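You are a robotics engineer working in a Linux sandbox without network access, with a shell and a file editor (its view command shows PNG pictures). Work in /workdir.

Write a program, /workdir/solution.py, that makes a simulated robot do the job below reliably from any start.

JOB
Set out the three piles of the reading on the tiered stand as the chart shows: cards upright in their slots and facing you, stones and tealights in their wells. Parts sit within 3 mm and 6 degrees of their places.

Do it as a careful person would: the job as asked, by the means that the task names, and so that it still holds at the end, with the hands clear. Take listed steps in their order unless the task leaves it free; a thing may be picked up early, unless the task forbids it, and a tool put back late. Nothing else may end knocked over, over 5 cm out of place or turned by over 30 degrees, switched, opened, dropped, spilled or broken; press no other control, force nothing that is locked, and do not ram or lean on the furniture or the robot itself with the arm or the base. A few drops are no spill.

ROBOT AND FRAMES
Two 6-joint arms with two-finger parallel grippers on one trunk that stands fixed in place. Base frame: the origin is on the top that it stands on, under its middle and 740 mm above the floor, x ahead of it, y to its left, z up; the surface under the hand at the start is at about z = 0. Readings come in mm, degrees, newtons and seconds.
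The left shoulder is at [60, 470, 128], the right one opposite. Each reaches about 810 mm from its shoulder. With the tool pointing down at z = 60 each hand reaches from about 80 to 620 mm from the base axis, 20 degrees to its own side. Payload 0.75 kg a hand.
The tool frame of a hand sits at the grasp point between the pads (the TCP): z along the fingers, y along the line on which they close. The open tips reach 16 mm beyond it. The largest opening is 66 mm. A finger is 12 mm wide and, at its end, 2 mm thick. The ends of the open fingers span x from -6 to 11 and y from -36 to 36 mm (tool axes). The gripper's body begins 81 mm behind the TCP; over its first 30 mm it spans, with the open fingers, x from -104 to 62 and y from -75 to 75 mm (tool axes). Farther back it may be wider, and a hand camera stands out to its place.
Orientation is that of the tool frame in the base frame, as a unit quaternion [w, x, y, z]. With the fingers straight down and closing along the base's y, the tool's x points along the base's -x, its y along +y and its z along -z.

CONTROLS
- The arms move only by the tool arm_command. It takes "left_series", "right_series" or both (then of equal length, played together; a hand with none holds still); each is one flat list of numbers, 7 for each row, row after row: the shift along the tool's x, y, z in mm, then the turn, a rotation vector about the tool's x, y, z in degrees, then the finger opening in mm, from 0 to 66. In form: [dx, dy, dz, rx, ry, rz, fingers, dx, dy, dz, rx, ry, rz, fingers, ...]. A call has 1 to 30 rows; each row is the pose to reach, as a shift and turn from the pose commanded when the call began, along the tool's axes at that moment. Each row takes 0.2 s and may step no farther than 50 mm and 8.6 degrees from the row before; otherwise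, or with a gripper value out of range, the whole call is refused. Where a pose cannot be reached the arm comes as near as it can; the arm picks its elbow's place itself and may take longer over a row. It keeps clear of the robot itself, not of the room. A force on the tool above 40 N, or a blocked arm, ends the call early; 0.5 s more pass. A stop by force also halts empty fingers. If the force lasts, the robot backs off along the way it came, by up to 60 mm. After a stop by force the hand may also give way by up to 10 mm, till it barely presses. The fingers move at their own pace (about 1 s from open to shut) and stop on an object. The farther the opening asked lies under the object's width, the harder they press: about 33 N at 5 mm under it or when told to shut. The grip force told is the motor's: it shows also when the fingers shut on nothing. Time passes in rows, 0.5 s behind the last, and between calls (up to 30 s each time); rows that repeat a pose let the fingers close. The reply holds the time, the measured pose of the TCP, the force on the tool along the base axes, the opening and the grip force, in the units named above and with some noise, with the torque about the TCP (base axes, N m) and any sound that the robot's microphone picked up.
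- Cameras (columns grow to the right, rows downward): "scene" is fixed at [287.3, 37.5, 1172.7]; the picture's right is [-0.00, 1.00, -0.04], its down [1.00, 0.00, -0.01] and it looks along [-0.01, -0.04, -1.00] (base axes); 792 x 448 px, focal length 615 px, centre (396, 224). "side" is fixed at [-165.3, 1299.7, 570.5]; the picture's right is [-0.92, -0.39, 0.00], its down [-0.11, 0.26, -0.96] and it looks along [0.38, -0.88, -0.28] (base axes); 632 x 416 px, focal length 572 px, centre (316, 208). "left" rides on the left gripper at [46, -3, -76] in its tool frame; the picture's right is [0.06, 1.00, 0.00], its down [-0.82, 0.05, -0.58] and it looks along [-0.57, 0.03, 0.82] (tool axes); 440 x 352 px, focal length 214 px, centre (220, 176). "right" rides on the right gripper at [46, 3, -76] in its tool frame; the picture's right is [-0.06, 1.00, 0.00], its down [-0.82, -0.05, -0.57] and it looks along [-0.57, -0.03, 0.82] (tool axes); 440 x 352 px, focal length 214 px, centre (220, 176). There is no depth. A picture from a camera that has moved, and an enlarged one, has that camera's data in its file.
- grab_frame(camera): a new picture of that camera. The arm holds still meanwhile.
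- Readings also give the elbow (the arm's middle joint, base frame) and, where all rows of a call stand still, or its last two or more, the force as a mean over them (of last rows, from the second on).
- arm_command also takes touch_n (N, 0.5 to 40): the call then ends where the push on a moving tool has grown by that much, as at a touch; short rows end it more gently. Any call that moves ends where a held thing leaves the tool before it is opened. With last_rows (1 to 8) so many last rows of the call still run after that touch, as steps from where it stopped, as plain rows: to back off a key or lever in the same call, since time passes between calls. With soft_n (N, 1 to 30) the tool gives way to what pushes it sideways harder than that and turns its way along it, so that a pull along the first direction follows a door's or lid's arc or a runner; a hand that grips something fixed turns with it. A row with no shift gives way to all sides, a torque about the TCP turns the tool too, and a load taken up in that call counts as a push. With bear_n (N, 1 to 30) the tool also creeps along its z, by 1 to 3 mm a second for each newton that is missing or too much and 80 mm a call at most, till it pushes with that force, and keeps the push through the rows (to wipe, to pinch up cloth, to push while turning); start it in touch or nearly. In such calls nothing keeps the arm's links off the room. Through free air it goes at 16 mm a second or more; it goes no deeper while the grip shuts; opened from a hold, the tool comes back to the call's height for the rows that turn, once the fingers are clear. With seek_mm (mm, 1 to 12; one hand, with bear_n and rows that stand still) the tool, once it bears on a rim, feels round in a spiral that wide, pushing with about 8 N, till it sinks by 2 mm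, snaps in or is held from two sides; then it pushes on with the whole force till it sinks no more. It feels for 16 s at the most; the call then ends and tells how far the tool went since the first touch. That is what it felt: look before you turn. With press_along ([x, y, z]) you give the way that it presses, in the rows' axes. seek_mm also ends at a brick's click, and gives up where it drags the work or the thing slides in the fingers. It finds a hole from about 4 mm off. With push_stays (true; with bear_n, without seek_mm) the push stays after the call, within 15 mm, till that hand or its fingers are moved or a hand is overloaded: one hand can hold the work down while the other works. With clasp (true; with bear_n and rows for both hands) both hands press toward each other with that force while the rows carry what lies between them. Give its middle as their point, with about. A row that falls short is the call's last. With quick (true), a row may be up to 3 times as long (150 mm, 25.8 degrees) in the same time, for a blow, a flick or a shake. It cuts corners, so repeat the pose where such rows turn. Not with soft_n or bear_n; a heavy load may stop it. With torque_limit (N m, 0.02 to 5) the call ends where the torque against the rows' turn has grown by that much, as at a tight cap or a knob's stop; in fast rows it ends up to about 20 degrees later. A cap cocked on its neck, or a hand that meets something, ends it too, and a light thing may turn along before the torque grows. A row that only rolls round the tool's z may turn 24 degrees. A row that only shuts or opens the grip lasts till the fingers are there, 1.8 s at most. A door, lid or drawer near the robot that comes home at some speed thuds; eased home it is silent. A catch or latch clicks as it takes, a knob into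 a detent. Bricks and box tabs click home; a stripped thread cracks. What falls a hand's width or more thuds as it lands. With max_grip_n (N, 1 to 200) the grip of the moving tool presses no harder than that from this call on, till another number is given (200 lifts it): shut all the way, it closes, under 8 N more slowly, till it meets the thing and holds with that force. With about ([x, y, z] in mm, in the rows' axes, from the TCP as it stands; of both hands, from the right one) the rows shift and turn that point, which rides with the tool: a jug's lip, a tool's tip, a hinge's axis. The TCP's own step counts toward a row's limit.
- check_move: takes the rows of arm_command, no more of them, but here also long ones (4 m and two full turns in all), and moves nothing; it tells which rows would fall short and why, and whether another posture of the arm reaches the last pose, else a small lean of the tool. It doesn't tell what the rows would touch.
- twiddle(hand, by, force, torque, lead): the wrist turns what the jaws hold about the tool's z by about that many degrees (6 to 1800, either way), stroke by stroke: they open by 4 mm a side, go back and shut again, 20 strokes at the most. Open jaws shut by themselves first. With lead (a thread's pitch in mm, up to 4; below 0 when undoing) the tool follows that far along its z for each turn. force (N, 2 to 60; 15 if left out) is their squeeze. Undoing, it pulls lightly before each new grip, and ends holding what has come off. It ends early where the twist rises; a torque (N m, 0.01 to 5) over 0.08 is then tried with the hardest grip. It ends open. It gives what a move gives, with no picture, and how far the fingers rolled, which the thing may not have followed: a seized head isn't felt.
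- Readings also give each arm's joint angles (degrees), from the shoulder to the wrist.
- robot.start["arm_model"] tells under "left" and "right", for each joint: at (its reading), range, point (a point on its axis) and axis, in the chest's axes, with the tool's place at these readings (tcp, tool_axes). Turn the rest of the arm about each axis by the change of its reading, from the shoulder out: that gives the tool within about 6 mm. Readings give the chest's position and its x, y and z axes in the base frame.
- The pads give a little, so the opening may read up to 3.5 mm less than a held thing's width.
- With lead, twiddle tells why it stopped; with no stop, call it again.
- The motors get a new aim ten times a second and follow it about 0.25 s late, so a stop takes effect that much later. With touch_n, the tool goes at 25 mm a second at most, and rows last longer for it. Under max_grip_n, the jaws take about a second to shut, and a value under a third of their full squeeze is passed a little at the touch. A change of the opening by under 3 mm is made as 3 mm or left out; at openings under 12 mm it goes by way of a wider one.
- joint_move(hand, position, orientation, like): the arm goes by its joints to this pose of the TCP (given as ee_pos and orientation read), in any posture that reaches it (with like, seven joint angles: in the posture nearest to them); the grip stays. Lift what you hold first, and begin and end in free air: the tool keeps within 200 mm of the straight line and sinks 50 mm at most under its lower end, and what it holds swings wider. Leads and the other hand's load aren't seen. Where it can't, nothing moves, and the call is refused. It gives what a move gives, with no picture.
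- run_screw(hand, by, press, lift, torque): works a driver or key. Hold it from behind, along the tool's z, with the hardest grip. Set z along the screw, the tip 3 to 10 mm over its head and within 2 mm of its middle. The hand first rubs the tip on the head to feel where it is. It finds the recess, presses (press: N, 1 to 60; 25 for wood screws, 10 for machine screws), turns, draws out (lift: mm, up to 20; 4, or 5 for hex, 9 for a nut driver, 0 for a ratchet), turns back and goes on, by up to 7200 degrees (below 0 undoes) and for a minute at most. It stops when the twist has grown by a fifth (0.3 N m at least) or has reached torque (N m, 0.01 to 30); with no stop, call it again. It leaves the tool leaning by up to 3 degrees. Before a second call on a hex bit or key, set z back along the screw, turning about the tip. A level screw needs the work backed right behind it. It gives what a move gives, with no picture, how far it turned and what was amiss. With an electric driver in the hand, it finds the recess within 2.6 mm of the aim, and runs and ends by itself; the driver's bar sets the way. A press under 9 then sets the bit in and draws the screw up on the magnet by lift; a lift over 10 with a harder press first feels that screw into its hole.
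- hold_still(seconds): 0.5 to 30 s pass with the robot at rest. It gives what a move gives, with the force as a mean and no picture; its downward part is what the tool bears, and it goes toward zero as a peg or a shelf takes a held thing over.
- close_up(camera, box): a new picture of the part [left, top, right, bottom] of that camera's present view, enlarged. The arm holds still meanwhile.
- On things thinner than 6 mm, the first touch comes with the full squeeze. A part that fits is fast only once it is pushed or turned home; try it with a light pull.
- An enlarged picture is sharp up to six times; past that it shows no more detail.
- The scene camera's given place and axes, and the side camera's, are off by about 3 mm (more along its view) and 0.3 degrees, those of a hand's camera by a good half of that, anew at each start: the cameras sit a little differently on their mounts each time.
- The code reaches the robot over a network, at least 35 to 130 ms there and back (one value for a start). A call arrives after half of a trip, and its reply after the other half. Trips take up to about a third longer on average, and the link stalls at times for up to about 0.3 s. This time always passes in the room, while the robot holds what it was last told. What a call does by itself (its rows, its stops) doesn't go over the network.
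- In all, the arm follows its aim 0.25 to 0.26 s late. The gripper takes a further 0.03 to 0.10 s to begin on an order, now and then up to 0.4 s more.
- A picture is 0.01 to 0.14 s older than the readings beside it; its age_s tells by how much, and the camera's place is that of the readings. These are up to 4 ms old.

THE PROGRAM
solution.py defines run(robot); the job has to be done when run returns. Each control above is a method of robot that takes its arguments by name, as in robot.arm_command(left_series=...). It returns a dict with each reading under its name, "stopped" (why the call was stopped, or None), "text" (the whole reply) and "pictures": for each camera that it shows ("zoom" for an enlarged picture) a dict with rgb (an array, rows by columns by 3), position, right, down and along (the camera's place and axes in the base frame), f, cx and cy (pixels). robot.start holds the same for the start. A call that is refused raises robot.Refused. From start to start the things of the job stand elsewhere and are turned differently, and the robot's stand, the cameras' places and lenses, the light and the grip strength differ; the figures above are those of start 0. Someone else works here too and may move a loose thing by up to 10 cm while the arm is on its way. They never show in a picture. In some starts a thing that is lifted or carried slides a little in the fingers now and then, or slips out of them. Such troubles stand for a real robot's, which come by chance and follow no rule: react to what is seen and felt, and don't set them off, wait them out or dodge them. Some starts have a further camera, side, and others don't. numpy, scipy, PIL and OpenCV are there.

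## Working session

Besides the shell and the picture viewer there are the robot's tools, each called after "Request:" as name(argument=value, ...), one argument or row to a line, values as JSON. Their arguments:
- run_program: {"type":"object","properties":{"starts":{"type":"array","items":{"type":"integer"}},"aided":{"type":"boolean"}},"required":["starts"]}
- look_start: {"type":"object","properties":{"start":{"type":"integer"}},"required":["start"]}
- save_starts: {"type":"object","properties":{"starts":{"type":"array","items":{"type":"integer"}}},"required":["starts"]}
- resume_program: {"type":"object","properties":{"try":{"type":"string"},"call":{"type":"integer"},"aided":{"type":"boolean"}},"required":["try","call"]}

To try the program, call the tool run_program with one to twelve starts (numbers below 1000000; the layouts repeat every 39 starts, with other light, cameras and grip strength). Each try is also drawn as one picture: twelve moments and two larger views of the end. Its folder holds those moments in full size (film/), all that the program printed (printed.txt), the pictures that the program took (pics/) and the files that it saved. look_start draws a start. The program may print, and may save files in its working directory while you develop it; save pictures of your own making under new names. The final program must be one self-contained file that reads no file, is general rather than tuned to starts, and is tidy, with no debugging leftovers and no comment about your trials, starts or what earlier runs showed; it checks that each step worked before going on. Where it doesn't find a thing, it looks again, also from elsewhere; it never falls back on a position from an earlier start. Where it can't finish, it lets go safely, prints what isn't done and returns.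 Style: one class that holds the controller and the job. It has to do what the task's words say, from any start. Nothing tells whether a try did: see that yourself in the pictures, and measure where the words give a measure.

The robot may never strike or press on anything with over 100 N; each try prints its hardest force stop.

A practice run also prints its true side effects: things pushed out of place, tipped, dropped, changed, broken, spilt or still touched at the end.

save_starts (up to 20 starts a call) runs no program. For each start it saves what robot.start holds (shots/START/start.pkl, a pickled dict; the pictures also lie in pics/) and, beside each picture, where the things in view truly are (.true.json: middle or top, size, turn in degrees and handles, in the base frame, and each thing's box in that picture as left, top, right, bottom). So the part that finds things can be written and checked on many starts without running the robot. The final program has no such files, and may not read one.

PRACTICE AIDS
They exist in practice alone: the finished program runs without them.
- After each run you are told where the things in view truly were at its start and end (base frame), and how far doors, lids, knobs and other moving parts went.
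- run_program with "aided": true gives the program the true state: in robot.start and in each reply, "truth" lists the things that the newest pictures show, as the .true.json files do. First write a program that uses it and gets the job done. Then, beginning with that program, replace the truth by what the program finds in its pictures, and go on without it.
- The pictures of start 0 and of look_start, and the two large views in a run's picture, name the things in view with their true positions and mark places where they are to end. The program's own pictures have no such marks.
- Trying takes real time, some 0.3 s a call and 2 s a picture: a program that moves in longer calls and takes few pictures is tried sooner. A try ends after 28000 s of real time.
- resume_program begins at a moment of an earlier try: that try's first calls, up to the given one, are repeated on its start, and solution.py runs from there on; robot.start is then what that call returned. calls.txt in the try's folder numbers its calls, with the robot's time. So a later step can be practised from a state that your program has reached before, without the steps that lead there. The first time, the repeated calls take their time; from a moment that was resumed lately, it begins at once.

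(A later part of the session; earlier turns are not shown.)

```bash
cd /workdir && cat src/a_geom.py
```

```text
"""Set out a three-pile card reading on the tiered stand, as its chart shows.

Lengths are in mm and angles in degrees.  A pose is a 4 x 4 matrix in the base
frame.  Joint angles run from the shoulder to the tool and are the true ones,
that is, the readings plus the offsets found by looking at the stand.
"""

from functools import partial
from itertools import product
from types import SimpleNamespace as Record

import cv2
import numpy as np
from scipy.linalg import block_diag
from scipy.optimize import least_squares, linear_sum_assignment
from scipy.sparse.csgraph import dijkstra
from scipy.spatial.transform import Rotation

# The stand, in its own frame: origin on the table under its middle.
MAT_TOP, MAT_FRONT, MAT_BACK, MAT_HALF_WIDTH = 9.0, -121.0, 164.0, 410.0
STAND_FRONT, STAND_BACK, STAND_HALF_WIDTH = -102.9, 103.1, 182.7
TRAY_TOP = 27.0
STEP_START, STEP_DEPTH = -24.0, 42.0
STEP_TOPS, STEP_NAMES = (33.0, 58.0, 83.0), ("low", "middle", "top")
PILE_YS = (118.0, 0.0, -118.0)
SLOT_HALF_LENGTH, SLOT_DEPTH = 50.0, 16.0
WELL_X = -64.7
WELLS = {"stone": Record(y=31.0, radius=15.2, depth=8.0),
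         "tealight": Record(y=-26.9, radius=20.8, depth=5.0)}

# The loose things, in their own frames: origin in the middle of the foot.
CARD_WIDTH, CARD_HEIGHT = 97.0, 142.0
RACK_FLOOR, RACK_DEPTH = 11.0, 18.0
PRINT_SCALE = np.array([1.0, 0.99, 0.99])
HALF_SIZES = {"card": (0.5, CARD_WIDTH / 2, CARD_HEIGHT / 2),
              "stone": (14.5, 14.5, 21.0), "tealight": (19.5, 19.5, 7.5)}
# Radius and height of the rings that outline a stone, and the wax of a tealight.
PROFILES = {"stone": [(13.1, 0), (14.1, 1.5), (14.4, 6), (14.6, 14), (14.6, 21), (13.4, 27),
                      (12.1, 32), (9.0, 37), (6.3, 40.5), (3.5, 42)],
            "tealight": [(18.2, 14.3)]}
# Redness and blueness, against the grey mat, of the parts and of what lies around them.
PART_COLOURS = {("green", "stone"): (-0.39, -0.33), ("pink", "stone"): (0.18, 0.02),
                ("blue", "stone"): (-0.12, 0.55), ("yellow", "tealight"): (0.13, -1.07),
                ("teal", "tealight"): (-0.91, -0.04), ("pink", "tealight"): (0.62, 0.30)}
OTHER_COLOURS = [(0.0, 0.0), (0.08, -0.15), (0.16, -0.31), (0.34, -0.41), (0.3, -0.25),
                 (0.55, -0.45), (0.2, -0.5)]
BACK_COLOUR, BACK_COLOUR_SPREAD = (-0.09, -0.44), (0.16, 0.28)

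# The chart, in its own frame: origin in the middle of its lower edge.
CHART_WIDTH, CHART_HEIGHT, CHART_LEAN = 421.0, 302.0, 30.2
CHART_COLUMNS, CHART_ROWS = (117.5, 1.0, -115.5), (89.8, 157.5, 225.1)
THUMBNAIL_SIZE = np.array([0.0, 42.8, 63.3])
CHART_SPOTS = {"stone": (-2.0, 36.0), "tealight": (-57.0, 36.0)}

# The arms.
UPPER_ARM, ELBOW_SET, FOREARM, HAND = 305.94, 11.31, 300.0, 199.75
JOINT_LOW = np.array([-120.0, -70.0, 30.0, -150.0, 12.0, -168.0])
JOINT_HIGH = np.array([120.0, 64.0, 160.0, 150.0, 116.0, 168.0])
WIDEST = 66.0
UP = np.array([0.0, 0.0, 1.0])
TURNED_OVER = np.diag([-1.0, -1.0, 1.0, 1.0])


class Trouble(Exception):
    """A step did not work out."""


# --------------------------------------------------------------------------
# Frames

def turn(axis, angle):
    """Rotation matrices about the x (0), y (1) or z (2) axis."""
    angle = np.radians(angle)
    matrix = np.zeros(np.shape(angle) + (3, 3))
    i, j = (axis + 1) % 3, (axis + 2) % 3
    matrix[..., axis, axis] = 1
    matrix[..., i, i] = matrix[..., j, j] = np.cos(angle)
    matrix[..., j, i] = np.sin(angle)
    matrix[..., i, j] = -np.sin(angle)
    return matrix


def heading(pose):
    return np.degrees(np.arctan2(pose[1, 0], pose[0, 0]))


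def rotation(vector):
    return Rotation.from_rotvec(vector, degrees=True).as_matrix()


def rotation_vector(matrix):
    return Rotation.from_matrix(matrix).as_rotvec(degrees=True)


def frame(origin=(0, 0, 0), axes=np.eye(3)):
    origin, axes = np.asarray(origin, float), np.asarray(axes, float)
    pose = np.zeros(np.broadcast_shapes(origin.shape[:-1], axes.shape[:-2]) + (4, 4))
    pose[..., :3, :3], pose[..., :3, 3], pose[..., 3, 3] = axes, origin, 1
    return pose


def invert(pose):
    return np.linalg.inv(pose)


def place(pose, points):
    """Points of a pose's frame, in the frame that the pose is given in."""
    return np.asarray(points, float) @ pose[:3, :3].T + pose[:3, 3]


def shifted(pose, shift):
    return frame(pose[..., :3, 3] + shift, pose[..., :3, :3])


def nudged(pose, change):
    """A pose shifted and turned along its own axes by six numbers."""
    return pose @ frame(change[:3], rotation(change[3:]))


def difference(pose, other):
    """The six numbers by which pose is nudged to give other."""
    step = invert(pose) @ other
    return np.r_[step[:3, 3], rotation_vector(step[:3, :3])]


def unit(vectors):
    vectors = np.asarray(vectors, float)
    return vectors / (np.linalg.norm(vectors, axis=-1, keepdims=True) + 1e-12)


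def angle_between(a, b):
    return np.degrees(np.arccos(np.clip((unit(a) * unit(b)).sum(-1), -1, 1)))


def swing(a, b):
    """The least rotation that takes direction a to direction b."""
    return rotation(unit(np.cross(a, b)) * angle_between(a, b)[..., None])


def fan(axis):
    """Directions about an axis, the nearest to it first."""
    spread = [slant * axes[:, 0] - UP for slant in (0.35, 0.7, 1.1)
              for axes in turn(2, np.arange(0, 360, 45))]
    return np.array([-UP] + spread) @ swing(-UP, axis).T


def pointing_down(yaw, tilt=0.0):
    """Tool axes for fingers that point down, tilted about their closing line."""
    return turn(2, yaw) @ turn(1, 180.0 + np.asarray(tilt))


# --------------------------------------------------------------------------
# Arm kinematics

def linkage(shoulder, q):
    """Elbow, wrist and tool pose for joint angles of shape (..., 6)."""
    base = turn(2, q[..., 0])
    elbow = shoulder + UPPER_ARM * (base @ turn(1, q[..., 1] + ELBOW_SET))[..., 2]
    forearm = base @ turn(1, q[..., 1] + q[..., 2] - 90)
    wrist = elbow + FOREARM * forearm[..., 0]
    axes = forearm @ turn(0, q[..., 3]) @ turn(1, q[..., 4] + 90) @ turn(2, q[..., 5])
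    return elbow, wrist, frame(wrist + HAND * axes[..., 2], axes)


def forward(shoulder, q):
    return linkage(shoulder, q)[2]


def inverse(shoulder, tool):
    """Joint angles, elbow up and wrist bent down, for tool poses."""
    reach = tool[..., :3, 3] - HAND * tool[..., :3, 2] - shoulder
    out, up = np.hypot(reach[..., 0], reach[..., 1]), reach[..., 2]
    span = np.hypot(out, up)
    cosine = (UPPER_ARM ** 2 + span ** 2 - FOREARM ** 2) / (2 * UPPER_ARM * span)
    upper = np.arctan2(out, up) - np.arccos(np.clip(cosine, -1, 1))
    dip = np.degrees(np.arctan2(UPPER_ARM * np.cos(upper) - up, out - UPPER_ARM * np.sin(upper)))
    base = np.degrees(np.arctan2(reach[..., 1], reach[..., 0]))
    lift = np.degrees(upper) - ELBOW_SET
    hand = np.swapaxes(turn(2, base) @ turn(1, dip), -1, -2) @ tool[..., :3, :3] @ turn(1, -90.0)
    wrist = np.degrees([np.arctan2(hand[..., 1, 0], -hand[..., 2, 0]),
                        np.arccos(np.clip(hand[..., 0, 0], -1, 1)),
                        np.arctan2(hand[..., 0, 1], hand[..., 0, 2])])
    return np.stack([base, lift, dip + 90 - lift, *wrist], axis=-1)


def in_range(q):
    return ((q >= JOINT_LOW) & (q <= JOINT_HIGH)).all(-1)


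def shoulder_load(q):
    """Gravity's torque on the shoulder, as a share of that at full stretch."""
    upper = np.sin(np.radians(q[..., 1] + ELBOW_SET))
    lower = np.cos(np.radians(q[..., 1] + q[..., 2] - 90))
    hand = forward(np.zeros(3), q * [0, 1, 1, 1, 1, 1])[..., 0, 2]
    return 0.585 * upper + 0.355 * lower + 0.06 * hand


def joint_loads(q):
    """Gravity's torque on each joint, as a share of its most, less its usual share."""
    roll, pitch = np.radians(q[..., 3]), np.radians(q[..., 4])
    dip = np.radians(q[..., 1] + q[..., 2] - 90)
    loads = np.zeros(q.shape)
    loads[..., 1] = shoulder_load(q) - 0.7
    loads[..., 2] = np.cos(dip) - 0.8
    loads[..., 3] = -np.cos(dip) * np.sin(roll) * np.sin(pitch)
    loads[..., 4] = np.cos(dip) * np.cos(roll) * np.cos(pitch) - np.sin(dip) * np.sin(pitch)
    return loads


def droop(q):
    """How far each joint comes to rest from its command, friction aside."""
    sag = np.zeros(q.shape)
    sag[..., 1] = 1.6 * shoulder_load(q) + 0.08
    sag[..., 2] = 0.5
    sag[..., 4] = 0.1
    return sag


def friction(q):
    """How far each joint trails its command."""
    lag = np.zeros(q.shape) + [0.3, 0.0, 0.38, 0.11, 0.11, 0.18]
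    lag[..., 1] = 0.15 + 0.75 * np.abs(shoulder_load(q))
    return lag


# --------------------------------------------------------------------------
# Bodies: the robot is a set of balls (x, y, z, radius), the room a set of solids.

def gripper_balls(width, padding=0.0):
    """The fingers, and the body of the gripper grown by padding."""
    fingers, body = [], [(53, 0, -78, 15), (-5, 0, -112, 32), (-42, 0, -112, 22),
                         (0, 0, -150, 30), (0, 0, -195, 34)]
    for side in (-1, 1):
        for z in (14.5, 10, 4, -4, -14, -27, -42, -58):
            back = min(16 - z, 56)
            radius, half = max(1.5, 1 + 0.195 * back), 6 + 0.3 * back
            fingers += [(x + 1, side * (width / 2 + radius), z, radius)
                        for x in (radius - half, 0, half - radius)]
        body += [(x, side * y, -84, 16) for x in (-8, 8) for y in (12, 37, 62)]
        body += [(x, side * 12, z, 13) for x in (-95, -66) for z in (-101, -124)]
    return np.vstack([fingers, np.add(body, [0, 0, 0, padding])])


def thing_balls(kind):
    if kind == "card":
        across = np.linspace(-0.5, 0.5, 8) * (CARD_WIDTH - 2)
        return np.array([(0, y, z, 1) for y in across
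                         for z in np.linspace(1, CARD_HEIGHT - 1, 11)
                         if z < 2 or abs(y) == across[-1]])
    if kind == "stone":
        return np.array([(0, 0, 13, 14.5), (0, 0, 29, 13)], float)
    around = np.radians(np.arange(0, 360, 45))
    return np.array([(12 * np.cos(a), 12 * np.sin(a), 7.5, 7.5) for a in around])


def moved_balls(pose, balls):
    return np.c_[place(pose, balls[:, :3]), balls[:, 3]]


def arm_balls(shoulder, q, hand_balls):
    """All balls of an arm for joint angles of shape (n, 6), as (n, balls, 4)."""
    elbow, wrist, tool = linkage(shoulder, q)
    along = np.linspace(0, 1, 7)[:-1, None]
    corner = shoulder + FOREARM * (turn(2, q[:, 0]) @ turn(1, q[:, 1]))[..., 2]
    centres = [hand_balls[:, :3] @ np.swapaxes(tool[:, :3, :3], 1, 2) + tool[:, None, :3, 3],
               elbow[:, None] + along * (wrist - elbow)[:, None], corner[:, None],
               elbow[:, None] + along[1:4] * (shoulder - elbow)[:, None]]
    radii = np.r_[hand_balls[:, 3], [36] * 6, 56, [36] * 3]
    centres = np.concatenate(centres, axis=1)
    return np.dstack([centres, np.broadcast_to(radii, centres.shape[:2])])


def solid(pose, low, high, round_=False):
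    """A box, or the cylinder within it, by two corners in a pose's frame."""
    low, high = np.asarray(low, float), np.asarray(high, float)
    return Record(pose=pose @ frame((low + high) / 2), half=(high - low) / 2, round=round_)


def thing_solid(kind, pose, slack=0.0):
    x, y, z = HALF_SIZES[kind]
    return solid(pose, (-x - slack, -y - slack, 0), (x + slack, y + slack, 2 * z + slack),
                 kind != "card")


def stand_solids(stand):
    solids = [solid(stand, (STAND_FRONT, -STAND_HALF_WIDTH, -20),
                    (STEP_START, STAND_HALF_WIDTH, TRAY_TOP))]
    for i, top in enumerate(STEP_TOPS):
        solids.append(solid(stand, (STEP_START + i * STEP_DEPTH, -STAND_HALF_WIDTH, -20),
                            (STEP_START + (i + 1) * STEP_DEPTH, STAND_HALF_WIDTH, top)))
    return solids


def clearance(balls, solids):
    """The least gap to any solid, for each set in balls of shape (n, balls, 4)."""
    gap = np.full(len(balls), 1e3)
    centres, radii = balls[..., :3], balls[..., 3]
    low, high = centres.min((0, 1)), centres.max((0, 1))
    for body in solids:
        extent = np.abs(body.pose[:3, :3]) @ body.half + 80
        if (body.pose[:3, 3] + extent < low).any() or (body.pose[:3, 3] - extent > high).any():
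            continue
        x, y, z = np.moveaxis(np.abs((centres - body.pose[:3, 3]) @ body.pose[:3, :3]), -1, 0)
        if body.round:
            out = [np.hypot(x, y) - body.half[0], z - body.half[2]]
        else:
            out = [x - body.half[0], y - body.half[1], z - body.half[2]]
        outside = np.sqrt(sum(np.maximum(part, 0) ** 2 for part in out))
        inside = np.minimum(np.maximum.reduce(out), 0)
        gap = np.minimum(gap, (outside + inside - radii).min(1))
    return gap


def ball_clearance(balls, others):
    """The least gap to the big balls of another arm."""
    mine, others = balls[:, balls[0, :, 3] > 10], others[others[:, 3] > 4]
    squares = ((mine[..., :3] ** 2).sum(-1)[..., None] + (others[:, :3] ** 2).sum(-1)
               - 2 * mine[..., :3] @ others[:, :3].T)
    return (np.sqrt(np.maximum(squares, 0)) - mine[..., 3:] - others[:, 3]).min((1, 2))


def hidden(eye, points, solids, balls=()):
    """Which points a solid or a ball hides from the eye."""
    result = np.zeros(len(points), bool)
    for body in solids:
        local = invert(body.pose)
        start = place(local, points)
        ray = place(local, eye) - start + 1e-9
        half = np.where(body.half > 3, body.half - 2, body.half)
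        a, b = (-half - start) / ray, (half - start) / ray
        enter, leave = np.minimum(a, b).max(1), np.maximum(a, b).min(1)
        result |= (enter < leave) & (leave > 0) & (enter < 1)
    if len(balls):
        centres, radii = balls[:, :3] - eye, 1.35 * balls[:, 3] + 1
        ahead = np.linalg.norm(centres, axis=1) > radii + 2
        centres, radii = centres[ahead], radii[ahead]
        length = np.linalg.norm(points - eye, axis=1, keepdims=True)
        along = (points - eye) @ centres.T / length
        near = (centres ** 2).sum(1) - along ** 2 < radii ** 2
        result |= (near & (along > 0) & (along < length)).any(1)
    return result
```

```bash
cd /workdir && cat src/d_motion.py
```

```text
# --------------------------------------------------------------------------
# The controller and the job

# What is unknown about an arm, and by how much: joint offsets, shoulder place,
# camera mount (shift, turn) and how the joints give under their load.
UNKNOWNS = np.r_[1.5, 1.5, 1.5, 3, 3, 3, 8, 8, 4, 1.5, 1.5, 1.5, 0.2, 0.2, 0.2,
                 0.01, 0.35, 0.3, 0.2, 0.2, 0.01]
# Lines of sight of a hand's camera, in tool axes: over the open fingers, and between them.
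SIGHTS = unit([(-0.16, 0.0, 1.0), (-0.36, 0.0, 1.0)])
# Seen from aslant, a card seems this much nearer along its width than it is.
SIDE_VIEW_BIAS = 0.8
# Rough mm of hand travel for a degree of each joint.
TRAVEL = np.array([8.0, 8.0, 6.0, 4.0, 4.0, 3.0])
# Handling: the middle of the pads in the tool's frame, where they take a thing,
# how far the fingers open beyond it, and how high it is lifted.
PAD, FINGERTIP = np.array([1.0, 0.0, 8.0]), 16.0
GRIP_HEIGHT = {"card": CARD_HEIGHT - 14, "stone": 21.0, "tealight": 15.0}
OPEN_WIDTHS = {"card": 16.0, "stone": 44.0, "tealight": 54.0}
LET_GO_WIDTHS = {"card": 18.0, "stone": 40.0, "tealight": 50.0}
PICK_RISE, PUT_RISE = 45.0, 28.0
HAND_OVER_WIDTH = 26.0
# Where else to try, ahead and to the left, when a thing comes down on the rim of its place.
SEARCH = [(0, 0), (0, 0), (2, 0), (-2, 0), (0, 2.5), (0, -2.5), (2, 3), (-2, -3), (2, -3), (-2, 3),
          (3.5, 0), (-3.5, 0)]
# The most tilt that a thing shows when it sits in its place.
SEATED_TILTS = {"card": 1.3, "stone": 9.0, "tealight": 4.5}
# Seconds within which a card that is not quite plumb sinks into a plain lean.
SETTLING_TIME = 210.0
# What it costs, in the planner's units, to set a thing down on the way.
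STOPOVER_COST = 7.0


class Reading:
    """Drives both arms and lays out the reading."""

    def __init__(self, robot):
        self.robot = robot
        self.arms = [self.new_arm(name, side) for name, side in (("left", 1), ("right", -1))]
        self.stand = self.mat = self.chart = self.scene_pose = None
        self.things, self.racks, self.greys = [], [], {}
        self.surveyed = False
        self.random = np.random.default_rng(0)
        self.take(robot.start)
        for arm in self.arms:
            arm.mount = invert(arm.read) @ given_pose(robot.start["pictures"][arm.name])
            arm.asked = min(max(arm.width, 0.0), WIDEST)

    def new_arm(self, name, side):
        start = self.robot.start
        shoulder = np.add(start["chest position"], start["arm_model"][name]["point"][1])
        return Record(name=name, side=side, base=shoulder, shoulder=shoulder, held=None,
                      error=np.zeros(len(UNKNOWNS)), sightings=[], command=None,
                      goal=None, lean=np.zeros(6), adrift=True)

    def other(self, arm):
        return self.arms[arm is self.arms[0]]

    # ---- readings

    def take(self, reply):
        """Keep the readings of a reply."""
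        self.time = reply["t"]
        for arm in self.arms:
            if arm.name + "_ee_pos" in reply:
                w, x, y, z = reply[arm.name + "_orientation"]
                arm.read = frame(reply[arm.name + "_ee_pos"],
                                 Rotation.from_quat([x, y, z, w]).as_matrix())
                arm.joints = reply[arm.name + "_joint angles"]
                arm.width, arm.squeeze = reply[arm.name + "_width"], reply[arm.name + "_grip_force"]
            self.correct(arm)
        return reply

    def correct(self, arm):
        """Work out an arm's true angles and tool pose from its readings."""
        arm.read_q = inverse(arm.base, arm.read)
        arm.shoulder = arm.base + arm.error[6:9]
        arm.q = arm.read_q + self.offsets(arm.error, arm.read_q)
        arm.tool = forward(arm.shoulder, arm.q)

    @staticmethod
    def offsets(error, q):
        return error[:6] + error[15:] * joint_loads(q)

    def camera_pose(self, arm, error, read_q):
        tool = forward(arm.base + error[6:9], read_q + self.offsets(error, read_q))
        return tool @ nudged(arm.mount, error[9:15])

    # ---- the room

    def hand_balls(self, arm, width=None):
        balls = gripper_balls(arm.width if width is None else width, 6.0)
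        if arm.held is None:
            return balls
        return np.vstack([balls, moved_balls(invert(arm.grip), thing_balls(arm.held.kind))])

    def balls_now(self, arm):
        return arm_balls(arm.shoulder, arm.q[None], self.hand_balls(arm))[0]

    def furniture(self):
        """The solids that block a view."""
        solids = stand_solids(self.stand) if self.stand is not None else []
        if self.chart is not None:
            half = CHART_WIDTH / 2 + 2
            solids.append(solid(self.chart, (0, -half, -12), (12, half, CHART_HEIGHT + 2)))
        return solids + [solid(rack, (-10, -57, -10), (10, 57, RACK_DEPTH)) for rack in self.racks]

    def loose(self, skip=()):
        carried = [arm.held for arm in self.arms]
        return [thing_solid(thing.kind, thing.pose,
                            0.0 if thing.exact or thing.kind == "card" else 5.0)
                for thing in self.things
                if thing.pose is not None and not any(thing is s for s in (*skip, *carried))]

    def blockers(self, skip=()):
        return self.furniture() + self.loose(skip)

    def ground(self):
        """The table and the mat on it."""
        solids = [solid(frame(), (-400, -900, -99), (900, 900, 0))]
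        if self.mat is not None:
            solids.append(solid(self.mat, (MAT_FRONT, -MAT_HALF_WIDTH, -9),
                                (MAT_BACK, MAT_HALF_WIDTH, MAT_TOP)))
        return solids

    def obstacles(self, skip=()):
        world = frame()
        solids = [solid(world, (-52, -52, 0), (52, 52, 1200), True),
                  solid(world, (-400, -52, 0), (0, 52, 1200)),
                  solid(world, (725, -900, 0), (900, 900, 1200)),
                  solid(world, (-400, -900, 0), (900, -620, 1200)),
                  solid(world, (-400, 790, 0), (900, 900, 1200))]
        solids += [solid(frame(arm.shoulder * [1, 1, 0]), (-r, -r, 0), (r, r, top), True)
                   for arm in self.arms for r, top in ((112, 22), (62, 170))]
        return solids + self.ground() + self.blockers(skip) + self.unexplored(skip)

    def unexplored(self, wanted):
        """Room that counts as filled: the table's far ends, unless a wanted thing lies
        there, and wherever the chart and the cards may be while they are not yet found."""
        solids = []
        if self.chart is None:
            solids.append(solid(frame((490, 0, 0), turn(1, 25.0)), (0, -420, 0), (99, 420, 320)))
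        if not self.surveyed:
            return solids + [solid(frame(), (150, -560, 0), (520, 560, 160))]
        for side in (-1, 1):
            end = solid(self.mat @ frame((160, side * 660, 0)), (-160, -140, 0), (160, 140, 72))
            spots = [[(*thing.pose[:3, 3], 30)] for thing in wanted if thing.pose is not None]
            if not spots or clearance(np.array(spots), [end]).min() > 0:
                solids.append(end)
        return solids

    def gaps(self, arm, q, hand_balls, solids):
        """An arm's clearance from the solids and the other arm, at each row of angles."""
        balls, other = arm_balls(arm.shoulder, np.atleast_2d(q), hand_balls), self.other(arm)
        if other.held is not None:
            solids = solids + [thing_solid(other.held.kind, other.tool @ invert(other.grip))]
        return np.minimum(clearance(balls[:, :-3], solids),
                          ball_clearance(balls, self.balls_now(other)) - 8)

    # ---- moving

    def anchor(self, arm, rise=0.0):
        """Make the commanded pose known by naming one outright."""
        arm.adrift = False
        self.assume_command(arm)
        for lift in (rise, 0.0):
            pose = shifted(arm.command, lift * UP)
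            x, y, z, w = Rotation.from_matrix(pose[:3, :3]).as_quat().tolist()
            try:
                self.take(self.robot.joint_move(hand=arm.name, position=pose[:3, 3].tolist(),
                                                orientation=[w, x, y, z], like=arm.joints))
            except self.robot.Refused:
                continue
            arm.command, arm.goal = pose, arm.q
            return

    def assume_command(self, arm):
        arm.command = forward(arm.base, arm.read_q - droop(arm.q))
        arm.goal, arm.lean = arm.q, np.zeros(6)

    def send(self, arm, poses, widths=None):
        """Command some poses in one call."""
        rows = [[*difference(arm.command, pose), width]
                for pose, width in zip(poses, widths or [arm.asked] * len(poses))]
        reply = self.take(self.robot.arm_command(
            **{arm.name + "_series": np.round(rows, 4).ravel().tolist()}))
        arm.command = poses[-1]
        if reply["stopped"]:
            for each in self.arms:
                self.assume_command(each)
                each.adrift = True
            raise Trouble(f"the {arm.name} arm was {reply['stopped']}")

    def play(self, arm, path, width=None):
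        """Run through rows of true angles, leading each joint by its droop and friction."""
        if arm.adrift:
            self.anchor(arm)
        arm.asked = arm.asked if width is None else float(width)
        poses = [arm.command]
        for q in path:
            arm.lean = np.clip(0.5 * arm.lean + (q - arm.goal) / 0.08, -1, 1)
            arm.goal = q
            pose = forward(arm.base, q - self.offsets(arm.error, q - arm.error[:6]) - droop(q)
                           + friction(q) * arm.lean)
            step = difference(poses[-1], pose)
            parts = int(max(np.linalg.norm(step[:3]) / 49, np.linalg.norm(step[3:]) / 8.4)) + 1
            poses += [nudged(poses[-1], step * i / parts) for i in range(1, parts)] + [pose]
        for first in range(1, len(poses), 30):
            self.send(arm, poses[first:first + 30])

    @staticmethod
    def eased(length, pace):
        """Shares of a way for each row, starting and ending slowly."""
        rows = int(np.ceil(np.pi / 2 * length / pace)) + 1
        return (1 - np.cos(np.pi * np.arange(1, rows + 1) / rows)) / 2

    def route(self, arm, target, width, margin=14.0):
        """Way points in joint space that keep clear of everything."""
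        hand, solids = self.hand_balls(arm, max(width, arm.width)), self.obstacles()
        ends = np.array([arm.q, target])
        nodes = [ends]
        tools = forward(arm.shoulder, ends)
        nodes += [inverse(arm.shoulder, shifted(tools, rise * UP)) for rise in (35, 80, 140)]
        blend = self.random.uniform(-0.1, 1.1, (90, 1))
        nodes.append(ends[0] + blend * (ends[1] - ends[0]) + [0, -12, 0, 0, 0, 0]
                     + self.random.normal(size=(90, 6)) * [12, 14, 18, 10, 10, 10])
        nodes = np.vstack(nodes)
        usable = in_range(nodes) & (self.gaps(arm, nodes, hand, solids) > margin)
        usable[:2] = True
        nodes = nodes[usable]
        end_gaps = self.gaps(arm, ends, hand, solids)
        lengths = np.linalg.norm((nodes[:, None] - nodes) * TRAVEL, axis=-1)
        costs, checked = lengths + 120, np.zeros(lengths.shape, bool)
        for _ in range(250):
            _, before = dijkstra(costs, indices=1, return_predecessors=True)
            if before[0] < 0:
                break
            way = [0]
            while way[-1] != 1:
                way.append(before[way[-1]])
            for i, j in zip(way, way[1:]):
                if checked[i, j]:
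                    continue
                q = np.linspace(nodes[i], nodes[j], int(lengths[i, j] / 14) + 2)
                away = np.linalg.norm((q[:, None] - ends) * TRAVEL, axis=-1)
                wanted = np.minimum(margin, (end_gaps - 2 + 0.1 * away).min(1))
                if (self.gaps(arm, q, hand, solids) < wanted).any():
                    costs[i, j] = costs[j, i] = 0
                    break
                checked[i, j] = checked[j, i] = True
            else:
                return nodes[way]
        if margin > 8:
            return self.route(arm, target, width, margin - 3)
        raise Trouble(f"the {arm.name} arm finds no free way")

    def travel(self, arm, target, width=None):
        """Go through free air to these joint angles."""
        width = arm.asked if width is None else width
        way, path = self.route(arm, target, width), []
        for a, b in zip(way, way[1:]):
            poses = forward(arm.shoulder, np.linspace(a, b, 6))
            steps = np.array([difference(*pair) for pair in zip(poses, poses[1:])])
            length = max(np.linalg.norm(steps[:, :3], axis=1).sum(),
                         5.5 * np.linalg.norm(steps[:, 3:], axis=1).sum())
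            path += list(a + self.eased(length, 44)[:, None] * (b - a))
        self.play(arm, path, width)
        if np.linalg.norm((arm.q - target) * TRAVEL) > 12:
            self.anchor(arm)
            self.play(arm, np.linspace(arm.q, target, 4)[1:])

    def line(self, arm, start, end, pace):
        """Rows of joint angles for a straight way between two tool poses."""
        step = difference(start, end)
        length = max(np.linalg.norm(step[:3]), 3 * np.linalg.norm(step[3:]))
        return inverse(arm.shoulder, np.array([nudged(start, share * step)
                                               for share in self.eased(length, pace)]))

    def glide(self, arm, pose, pace=14.0, width=None):
        """Go straight to a tool pose."""
        self.play(arm, self.line(arm, forward(arm.shoulder, arm.goal), pose, pace), width)

    def shift(self, arm, step, aside=0.0):
        """Go straight on by a step from where the tool is, keeping its trim."""
        path = self.line(arm, arm.tool, shifted(arm.tool, step), 5.0)
        self.play(arm, path + arm.goal - arm.q + aside)

    @staticmethod
    def wrist_step(arm, pose, point, within):
        """A step of the joints that brings a point of the tool's frame plumb over where it is
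        in that tool pose, or None if it is there.  The big joints stick and jump, so this is
        left to the wrist."""
        def misses(q):
            tool = forward(arm.shoulder, q)
            return np.r_[(place(tool, point) - place(pose, point))[:2] / within,
                         rotation_vector(tool[:3, :3] @ pose[:3, :3].T)[2] / 1.2]

        miss = misses(arm.q)
        if np.linalg.norm(miss) < 1:
            return None
        slopes = np.transpose([misses(arm.q + d) - miss for d in 0.01 * np.eye(6)[3:]]) / 0.01
        step = np.linalg.solve(slopes.T @ slopes + 0.05 * np.eye(3), -slopes.T @ miss)
        return np.r_[0, 0, 0, np.clip(0.7 * step, -2, 2)]

    def trim(self, arm, pose, point, within=0.8):
        """Bring a point of the tool's frame plumb over where it is in that tool pose."""
        arm.goal = np.r_[arm.q[:3], arm.goal[3:]]
        for attempt in range(5):
            step = self.wrist_step(arm, pose, point, within * (1 + 0.15 * attempt))
            if step is None:
                break
            self.play(arm, [arm.goal + step])

    def set_fingers(self, arm, *widths):
        """Move the fingers to each of these openings in turn."""
        if arm.adrift:
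            self.anchor(arm)
        arm.asked = widths[-1]
        self.send(arm, [arm.command] * (len(widths) + 1), [*widths, arm.asked])

    def relax(self, arm):
        """Stop pressing on whatever the hand touches."""
        arm.goal, arm.lean = arm.q, np.zeros(6)
        self.play(arm, [arm.goal])

    def park(self, arm):
        rest = np.array([-8.0 * arm.side, -28, 105, 0, 100, -8.0 * arm.side])
        if np.abs(arm.q - rest).max() > 6:
            self.travel(arm, rest)
```

```bash
cd /workdir && cat src/f_handle.py
```

```text
    # ---- planning a carry

    def slot(self, step, pile):
        x = STEP_START + (step + 0.5) * STEP_DEPTH
        return Record(pose=self.stand @ frame((x, PILE_YS[pile], STEP_TOPS[step] - SLOT_DEPTH)),
                      depth=SLOT_DEPTH)

    def well(self, kind, pile):
        well = WELLS[kind]
        return Record(pose=self.stand @ frame((WELL_X, PILE_YS[pile] + well.y,
                                               TRAY_TOP - well.depth)), depth=well.depth)

    def stopovers(self, thing):
        """Free places where a thing can be set down, to be taken again in another way."""
        if thing.kind == "card":
            stops = [self.slot(step, pile) for step in range(3) for pile in range(3)]
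            stops += [Record(pose=rack, depth=RACK_DEPTH) for rack in self.racks]
        else:
            stops, (radius, _, half) = [], HALF_SIZES[thing.kind]
            for x, y, level in [(-160, y, 0) for y in (-130, 0, 130)] + [
                    (0, y, MAT_TOP) for y in (-238, 238)]:
                spot = place(self.stand, (x, y, level))
                poses = [pose_about(thing.kind, spot + half * UP)]
                if thing.kind == "stone":
                    poses += [pose_about(thing.kind, spot + radius * UP, axes[:, 0])
                              for axes in turn(2, np.arange(0, 360, 45))]
                stops += [Record(pose=pose, depth=0.0) for pose in poses]
        return [stop for stop in stops if self.vacant(thing, stop)]

    def vacant(self, thing, target):
        balls = moved_balls(target.pose, thing_balls(thing.kind))
        return clearance(balls[None], self.loose([thing]))[0] > (8 if target.depth else 24)

    @staticmethod
    def grips(kind):
        """Tool poses in a thing's frame, and a cost for each."""
        if kind == "card":
            tilt, yaw, across = [a.ravel() for a in np.meshgrid(
                np.arange(-50, 51, 10), (-90, 90), (-28, -14, 0, 14, 28))]
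        else:
            tilt = np.arange(-120, 121, 7.5) if kind == "stone" else np.arange(-45, 46, 7.5)
            yaw = across = 0 * tilt
        axes = pointing_down(yaw, tilt)
        pads = np.c_[0 * across, across, 0 * across + GRIP_HEIGHT[kind]]
        return frame(pads - axes @ PAD, axes), np.abs(across) / 40

    @staticmethod
    def way_costs(arm, tools, hand, solids, wanted=True):
        """What it costs an arm to take each of some ways, given as tool poses by steps."""
        q = inverse(arm.shoulder, tools)
        usable = wanted & in_range(q).all(0) & (np.ptp(q, axis=0).max(-1) < 30)
        gap = np.full(usable.shape, -99.0)
        if usable.any():
            balls = arm_balls(arm.shoulder, q[:, usable].reshape(-1, 6), hand)
            gap[usable] = clearance(balls[:, :-3], solids).reshape(len(q), -1).min(0)
        slack, q = np.minimum(q - JOINT_LOW, JOINT_HIGH - q).min((0, -1)), q[-1]
        cost = (np.maximum(0, 7 - gap) ** 2 / 6 + 20 * (gap < 0.8) + 4 * np.maximum(0, 4 - slack)
                + np.maximum(0, 55 - q[..., 2]) ** 2 / 300 + np.maximum(0, 40 - q[..., 4]) / 12
                + (q[..., 3] / 90) ** 2 + (q[..., 5] / 170) ** 6)
        return np.where(gap > -4.5, cost, np.inf)

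    def reach_costs(self, arm, thing, pose, grips, width, rise, spin=15):
        """Cost and tool pose of each grip on a thing at a pose, for each spin about its axis."""
        spins = frame(axes=turn(2, np.arange(0, 360, 360 if thing.kind == "card" else spin)))
        tools = pose @ spins[:, None] @ grips
        ways = np.array([shifted(tools, share * rise * UP) for share in (0, 0.35, 1)])
        slant, askew = angle_between(tools[..., :3, 2], -UP), np.abs(tools[..., 2, 1])
        costs = self.way_costs(arm, ways, gripper_balls(width, 6.0), self.obstacles([thing]),
                               (slant < 70) & (askew < 0.5))
        return costs + 8 * askew + (slant / 48) ** 2, tools

    def put_costs(self, arm, thing, target, grips):
        lift = min(target.depth, 6)
        costs, tools = self.reach_costs(arm, thing, shifted(target.pose, lift * UP), grips,
                                        LET_GO_WIDTHS[thing.kind], target.depth + PUT_RISE - lift)
        return costs, shifted(tools, -lift * UP)

    @staticmethod
    def as_taken(thing):
        """The pose in which the fingers will hold a thing, and how wide they open for it.
        A card that leans back is partly righted, to keep the hand off the one behind."""
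        excess = 0.0
        if thing.kind == "card":
            excess = np.clip(angle_between(thing.pose[:3, 0], UP) - 91.5, 0, 4)
        return (thing.pose @ frame(axes=turn(1, -excess)),
                OPEN_WIDTHS[thing.kind] + 2.2 * excess)

    def plan(self, thing):
        """The next leg of a thing's best way to its goal: the arm, the grip and the target."""
        if thing.fallen:
            return self.plan_pick_up(thing, self.arms)
        grips, own_costs = self.grips(thing.kind)
        pose, width = self.as_taken(thing)
        picks = [self.reach_costs(arm, thing, pose, grips, width, PICK_RISE, 5) for arm in self.arms]

        def costs_at(target):
            return np.array([self.put_costs(arm, thing, target, grips)[0].min(0)
                             for arm in self.arms])

        def leg(target, put_costs):
            costs = own_costs + np.array([costs.min(0) for costs, _ in picks]) + put_costs
            which, grip = np.unravel_index(costs.argmin(), costs.shape)
            spin = picks[which][0][:, grip].argmin()
            return Record(cost=costs.min(), arm=self.arms[which], target=target,
                          grip=invert(pose) @ picks[which][1][spin, grip])

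        at_goal = costs_at(thing.goal)
        legs = [leg(thing.goal, at_goal)]
        if legs[0].cost > STOPOVER_COST:
            for stop in self.stopovers(thing):
                at_stop = costs_at(stop)
                legs.append(leg(stop, at_stop + STOPOVER_COST + (own_costs + at_stop + at_goal).min()))
        best = min(legs, key=lambda leg: leg.cost)
        return best if np.isfinite(best.cost) else None

    # ---- taking a thing

    @staticmethod
    def holding(arm, thing):
        if thing.kind == "card":
            return arm.width < 4 and arm.squeeze > 1.12 * arm.idle_squeeze
        width = 2 * HALF_SIZES[thing.kind][0]
        return width - 7 < arm.width < width + 5

    def fit_near(self, view, part, pose, spread):
        """The fit of a part that is right before a hand's camera, or None."""
        self.classify(view)
        inside = paint(np.zeros(view.classes.shape, np.uint8), view,
                       place(pose, ring_points(part.kind)), 1) > 0
        own = inside & coloured_like(view, part)
        if own.sum() <= 0.2 * inside.sum():
            return None
        set_likeness(view, np.median(view.colours[own], axis=0))
        fit = fit_outline(part.kind, [Record(**{**vars(view), "balls": ()})], pose, spread,
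                          self.blockers([part]), 2 * spread[0])
        self.fitted("near", view, part, fit)
        return fit if fit.share > 0.35 else None

    def pick(self, arm, thing, grip):
        """Take a thing and lift it clear."""
        self.park(self.other(arm))
        if thing.kind == "card" and not self.measure_card(arm, thing):
            raise Trouble(f"{thing.name} is not where it was")
        pose, width = self.as_taken(thing)
        self.travel(arm, inverse(arm.shoulder, shifted(pose @ grip, PICK_RISE * UP)), width)
        if thing.kind != "card":
            pose = self.aim_at(arm, thing)
        thing.exact = False
        self.glide(arm, pose @ grip, 10.0)
        self.trim(arm, pose @ grip, PAD, 1.0)
        inside = invert(arm.tool) @ pose
        self.set_fingers(arm, 0.0)
        arm.held, arm.grip = thing, invert(squared(thing.kind, inside))
        self.stage("shut", arm)
        if not self.holding(arm, thing):
            raise Trouble(f"the fingers have missed {thing.name}")
        self.relax(arm)
        self.glide(arm, shifted(arm.tool, PICK_RISE * UP), 10.0)
        self.follow_stand()

    def stage(self, *what):
        pass

    def aim_at(self, arm, part):
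        """A part's pose as seen from just above it, to make sure that it is there."""
        middle = middle_of(part.kind, part.pose)
        view = self.zoom(arm, box_corners(middle, 34), 2.0)
        fit = self.fit_near(view, part, part.pose, (4, 4, 4, 1, 1, 1))
        if fit is not None:
            step = on_level(view, project(view, middle_of(part.kind, fit.pose)), middle[2]) - middle
            if np.linalg.norm(step) < 9:
                part.pose = shifted(part.pose, step)
                return part.pose
        part.exact = False
        raise Trouble(f"{part.name} has been moved")

    # ---- picking up a card that has fallen

    def plan_pick_up(self, card, arms):
        """The best way to get the fingers round a fallen card's rim, or None."""
        legs, solids = [], self.obstacles([card]) + [thing_solid("card", card.pose)]
        for arm, slant in product(arms, (0, 14, 27, 38, 48)):
            (grips, costs), width = rim_grips(slant), 18 + 0.22 * slant
            tools, rise = card.pose @ grips, PICK_RISE + 15 + 2 * slant
            ways = np.array([tools @ frame(-back * UP) for back in (0, 15, PICK_RISE)])
            costs += self.way_costs(arm, ways, gripper_balls(width, 6.0), solids,
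                                    in_range(inverse(arm.shoulder, shifted(tools, rise * UP))))
            legs.append(Record(cost=costs.min(), arm=arm, target=card.goal,
                               grip=grips[costs.argmin()], width=width, rise=rise))
        best = min(legs, key=lambda leg: leg.cost)
        return best if np.isfinite(best.cost) else None

    def pinch(self, arm, pose, grip, width):
        """Run the fingers over the rim of a card at this pose, and shut them."""
        self.travel(arm, inverse(arm.shoulder, pose @ grip @ frame(-PICK_RISE * UP)), width)
        self.glide(arm, pose @ grip, 6.0)
        arm.grip = invert(squared("card", invert(arm.tool) @ pose))
        self.set_fingers(arm, 0.0)
        self.stage("shut", arm)

    def pick_up(self, arm, card):
        """Take a fallen card and lift it clear, the way that has most room."""
        leg = self.measure_fallen(arm, card) and self.plan_pick_up(card, [arm])
        card.exact = False
        if not leg:
            raise Trouble(f"{card.name} does not lie as it did")
        self.stage("plan", leg, card)
        self.pinch(arm, card.pose, leg.grip, leg.width)
        arm.held = card
        self.relax(arm)
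        steps = -leg.rise * unit(fan(-UP))
        ways = np.array([shifted(arm.tool, share * steps) for share in (0.15, 0.3, 0.6, 1)])
        load = moved_balls(invert(arm.tool) @ card.pose, thing_balls("card"))
        costs = self.way_costs(arm, ways, np.vstack([gripper_balls(0.0), load]), self.obstacles())
        self.glide(arm, ways[-1, (costs + 0.1 * np.arange(len(costs))).argmin()], 8.0)
        if not self.holding(arm, card):
            raise Trouble(f"the fingers have missed {card.name}")

    def airy_poses(self, arm, low, high):
        """Poses for an arm's load, in a box of the stand's frame, and a cost for each."""
        middles = place(self.stand, self.random.uniform(low, high, (6000, 3)))
        poses = (frame(middles, Rotation.from_quat(self.random.normal(size=(6000, 4))).as_matrix())
                 @ frame(-HALF_SIZES[arm.held.kind][2] * UP))
        hand = self.hand_balls(arm) + [0, 0, 0, 12]
        costs = self.way_costs(arm, (poses @ arm.grip)[None], hand, self.obstacles())
        return poses[costs < 15], costs[costs < 15]

    def show_card(self, arm):
        """Hold a card with its face toward the scene camera."""
        poses, costs = self.airy_poses(arm, (-130, -150, 250), (0, 150, 380))
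        eye, face = self.scene_pose[:3, 3], face_points()[::20, ::16].reshape(-1, 3)
        costs += (angle_between(-poses[:, :3, 0], eye - poses[:, :3, 3]) / 20) ** 2
        q = inverse(arm.shoulder, poses @ arm.grip)
        balls, others = arm_balls(arm.shoulder, q, gripper_balls(0.0)), self.balls_now(self.other(arm))
        for i in np.argsort(costs)[:40]:
            costs[i] += 20 * hidden(eye, place(poses[i], face), (),
                                    np.vstack([balls[i], others])).mean() - 20
        if len(costs):
            self.travel(arm, q[costs.argmin()])

    def check_grip(self, arm):
        """See how a card lies in the fingers, and which way up."""
        card = arm.held
        self.park(self.other(arm))
        for _ in range(3):
            self.show_card(arm)
            pose = arm.tool @ invert(arm.grip)
            middle = middle_of("card", pose)
            view = self.zoom(None, box_corners(middle, 95))
            for fit in self.fallen_fits([view], card, [middle], [pose])[:1]:
                self.fitted("held", view, card, fit)
                inside = invert(arm.tool) @ fit.pose
                ray = middle_of("card", inside) - place(invert(arm.tool), view.pose[:3, 3])
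                error = ray * middle_of("card", inside)[1] / ray[1]
                if shows_face(view, fit.pose) and np.linalg.norm(error) < 30 and fit.count > 120:
                    arm.grip = invert(squared("card", shifted(inside, -error)))
                    return
        raise Trouble(f"{card.name} is not to be seen in the hand")

    def errand_costs(self, arm, card, grips):
        """What it costs to set a card down somewhere, with each of these grips."""
        costs = [self.put_costs(arm, card, stop, grips)[0][0]
                 + STOPOVER_COST * (np.linalg.norm(stop.pose - card.goal.pose) > 9)
                 for stop in self.stopovers(card)]
        by_head = (grips @ np.r_[PAD, 1])[:, 2] > CARD_HEIGHT - 22
        return np.where(by_head, np.min(costs, axis=0, initial=np.inf), np.inf)

    def plan_meeting(self, giver, taker):
        """A pose at which to pass a card on, and the grip, by its head if it can be."""
        (grips, grip_costs), hand = rim_grips(0), gripper_balls(HAND_OVER_WIDTH, 6.0)
        given = moved_balls(giver.grip, hand)
        balls = np.array([moved_balls(grip, hand) for grip in grips])
        apart = np.linalg.norm(balls[:, :, None, :3] - given[:, :3], axis=-1)
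        gaps = np.minimum((apart - balls[..., 3:] - given[:, 3]).min((1, 2)),
                          2 * clearance(balls, [thing_solid("card", frame())]))
        grip_costs += (np.minimum(self.errand_costs(taker, giver.held, grips), 40)
                       + np.maximum(0, 24 - gaps) ** 2 / 3 + np.where(gaps > 12, 0, np.inf))
        poses, pose_costs = self.airy_poses(giver, (-130, -120, 250), (20, 120, 400))
        backs, meetings = frame(np.outer((0, -PICK_RISE), UP))[:, None], []
        free = in_range(inverse(giver.shoulder, poses @ giver.grip @ backs[1]))
        for i in np.argsort(grip_costs)[:30]:
            costs = grip_costs[i] + pose_costs + self.way_costs(
                taker, poses @ grips[i] @ backs, hand + [0, 0, 0, 12], self.obstacles(), free)
            meetings += [(costs[k], poses[k], grips[i]) for k in np.argsort(costs)[:5]]
        for cost, pose, grip in sorted(meetings, key=lambda meeting: meeting[0]):
            mine, its = [arm_balls(arm.shoulder, inverse(arm.shoulder, (pose @ own)[None]), hand)
                         for arm, own in ((giver, giver.grip), (taker, grip))]
            if np.isfinite(cost) and ball_clearance(mine, its[0]) > 14:
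                return pose, grip
        raise Trouble(f"there is no way to pass {giver.held.name} from hand to hand")

    def hand_over(self, giver):
        """Try to pass a card to the other hand; the arm that holds it then."""
        card, taker = giver.held, self.other(giver)
        pose, grip = self.plan_meeting(giver, taker)
        self.travel(giver, inverse(giver.shoulder, pose @ giver.grip))
        self.pinch(taker, giver.tool @ invert(giver.grip), grip, HAND_OVER_WIDTH)
        keeper = taker if self.holding(taker, card) else giver
        empty = self.other(keeper)
        keeper.held, empty.held = card, None
        self.set_fingers(empty, HAND_OVER_WIDTH)
        self.glide(empty, forward(empty.shoulder, empty.goal) @ frame(-PICK_RISE * UP), 8.0)
        return keeper

    def regrip(self, arm):
        """Pass a card between the hands till one holds it fit to be set down; that arm."""
        for _ in range(5):
            self.check_grip(arm)
            if self.errand_costs(arm, arm.held, arm.grip[None])[0] < 15:
                return arm
            arm = self.hand_over(arm)
        raise Trouble(f"{arm.held.name} cannot be taken by its head")

    # ---- setting a thing down

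    def post_watcher(self, arm, target):
        """Bring the other hand's camera to where it sees a card go into a slot."""
        watcher = self.other(arm)
        points = place(target.pose, [(-3, y, z) for y in (-40, 0, 40) for z in (22, 70, 110, 150)])
        wishes = self.ahead(*[(1, arm.side * across, -down) for across, down in (
            (1.3, 1.0), (1.0, 0.9), (1.7, 1.3), (1.3, 1.6), (0.7, 1.0), (1.0, 1.8), (0.3, 1.2))])
        return watcher if self.face(watcher, points, wishes, (280, 320, 250, 370)) else None

    def gauge(self, arm, watcher):
        """Measure how the load hangs in the hand, and where it is against the stand."""
        thing, pose = arm.held, arm.tool @ invert(arm.grip)
        if not self.holding(arm, thing):
            raise Trouble(f"{thing.name} has slipped")
        if watcher is None:
            return
        view = self.look(watcher)
        if thing.kind == "card":
            pose = self.fit_card(view, thing, pose, (4, 8, 6, 4, 0.8, 0.8), 16)
            if pose is not None:
                pose = shifted(pose, self.ahead((0, SIDE_VIEW_BIAS * arm.side, 0))[0])
                arm.grip = arm.aim = invert(pose) @ arm.tool
        else:
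            firm, loose = [self.fit_near(view, thing, pose, spread) for spread in (
                (1.2, 1.2, 1.2, 0.7, 0.7, 0.01), (5, 5, 5, 10, 10, 0.01))]
            fit = loose if loose and (not firm or loose.count > firm.count + 12) else firm
            pose = pose if fit is None else fit.pose
            before = invert(view.pose) @ pose
            self.steady(view, 0.3, [thing_solid(thing.kind, pose, 2.0)])
            arm.grip, arm.aim = invert(pose) @ arm.tool, invert(view.pose @ before) @ arm.tool
        self.stage("gauged", arm)

    def hover(self, arm, watcher, pose):
        """Bring the load to a pose, correcting by sight."""
        for _ in range(4):
            self.glide(arm, pose @ arm.aim, 10.0)
            self.gauge(arm, watcher)
            miss = difference(pose, arm.tool @ invert(arm.aim))
            if np.linalg.norm(miss[:2]) < 3.5 and np.linalg.norm(miss[3:5]) < 2:
                return
        if np.linalg.norm(miss[:3]) > 10:
            self.relax(arm)
            raise Trouble(f"something is in the way of {arm.held.name}")

    def lower(self, arm, pose, depth):
        """Lower the load till it bears; whether it has gone in, rather than on the rim.
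        A card's foot is eased against the near wall of its slot on the way."""
        tool, foot = pose @ arm.aim, invert(arm.aim)[:3, 3]

        def height():
            return place(arm.tool, foot)[2] - pose[2, 3]

        def lag():
            return (arm.tool - forward(arm.shoulder, arm.goal))[2, 3]

        self.shift(arm, (depth + 3.5 - height()) * UP)
        self.trim(arm, tool, foot, 0.6)
        free, entry, aside = lag(), None, None
        for _ in range(16):
            before = height()
            self.shift(arm, -3.5 * UP, 0.0 if aside is None else aside)
            inside = height() < min(0.55 * depth, 5) or not depth
            self.stage("down", arm, height(), lag() - free)
            stalled = before - height() < 1.3 and lag() - free > (3.5 if inside else 7)
            if stalled or lag() - free > 10 or height() < -10:
                break
            if arm.held.kind == "card" and height() < depth - 4:
                entry = arm.tool if entry is None else entry
                aside = self.wrist_step(arm, shifted(entry, -3 * pose[:3, 0]), foot, 0.9)
        self.relax(arm)
        return inside

    def stand_up(self, arm, watcher, card, seat):
        """Tip a card that leans back between the open fingers upright; whether it is.

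        Its slot leaves a card room to lean too far, and it stays up only if it is quite
        plumb.  With its foot at the near wall, that wall stops it just there.
        """
        tip = np.array([1.0, 0.0, FINGERTIP])
        off = place(invert(seat) @ arm.tool, tip)[0]
        self.trim(arm, shifted(arm.tool, (-2.8 - off) * seat[:3, 0]), tip, 0.6)
        for width in (12.0, 9.5, 7.0, 4.5):
            self.set_fingers(arm, width, LET_GO_WIDTHS["card"])
            if watcher is not None:
                self.see_card(watcher, card)
            self.stage("toss", arm, card, seat, width, place(invert(seat) @ arm.tool, tip)[0])
            if not card.exact or difference(seat, card.pose)[4] < 0.9:
                break
        return not card.exact or -0.35 < difference(seat, card.pose)[4] < 0.9

    def put(self, arm, target):
        """Set the load down in a place, let go and draw back."""
        thing, arm.aim = arm.held, arm.grip
        costs, tools = self.put_costs(arm, thing, target, arm.grip[None])
        seat = tools[costs.argmin(), 0] @ invert(arm.grip)
        pose = seat @ frame(axes=turn(1, 2.0 * (thing.kind == "card")))
        self.travel(arm, inverse(arm.shoulder,
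                                 shifted(pose @ arm.grip, (target.depth + PUT_RISE) * UP)))
        watcher = self.post_watcher(arm, target) if thing.kind == "card" else arm
        self.gauge(arm, watcher)
        for x, y in SEARCH:
            trial = shifted(pose, self.ahead((x, y, 0))[0])
            self.hover(arm, watcher, shifted(trial, (target.depth + 10) * UP))
            if self.lower(arm, trial, target.depth):
                break
            self.shift(arm, 8 * UP)
        else:
            self.shift(arm, PUT_RISE * UP)
            raise Trouble(f"{thing.name} does not go in")
        self.stage("seated", arm)
        self.set_fingers(arm, LET_GO_WIDTHS[thing.kind])
        arm.held, thing.pose, thing.fallen = None, seat, False
        thing.let_go, thing.lost_at = self.time, seat[:3, 3]
        if thing.kind == "card":
            thing.plumb = self.stand_up(arm, watcher, thing, seat)
        self.glide(arm, shifted(arm.tool, PICK_RISE * UP))
        if thing.kind == "card" and watcher is not None:
            self.see_card(watcher, thing)
        self.stage("off", arm, thing)
```

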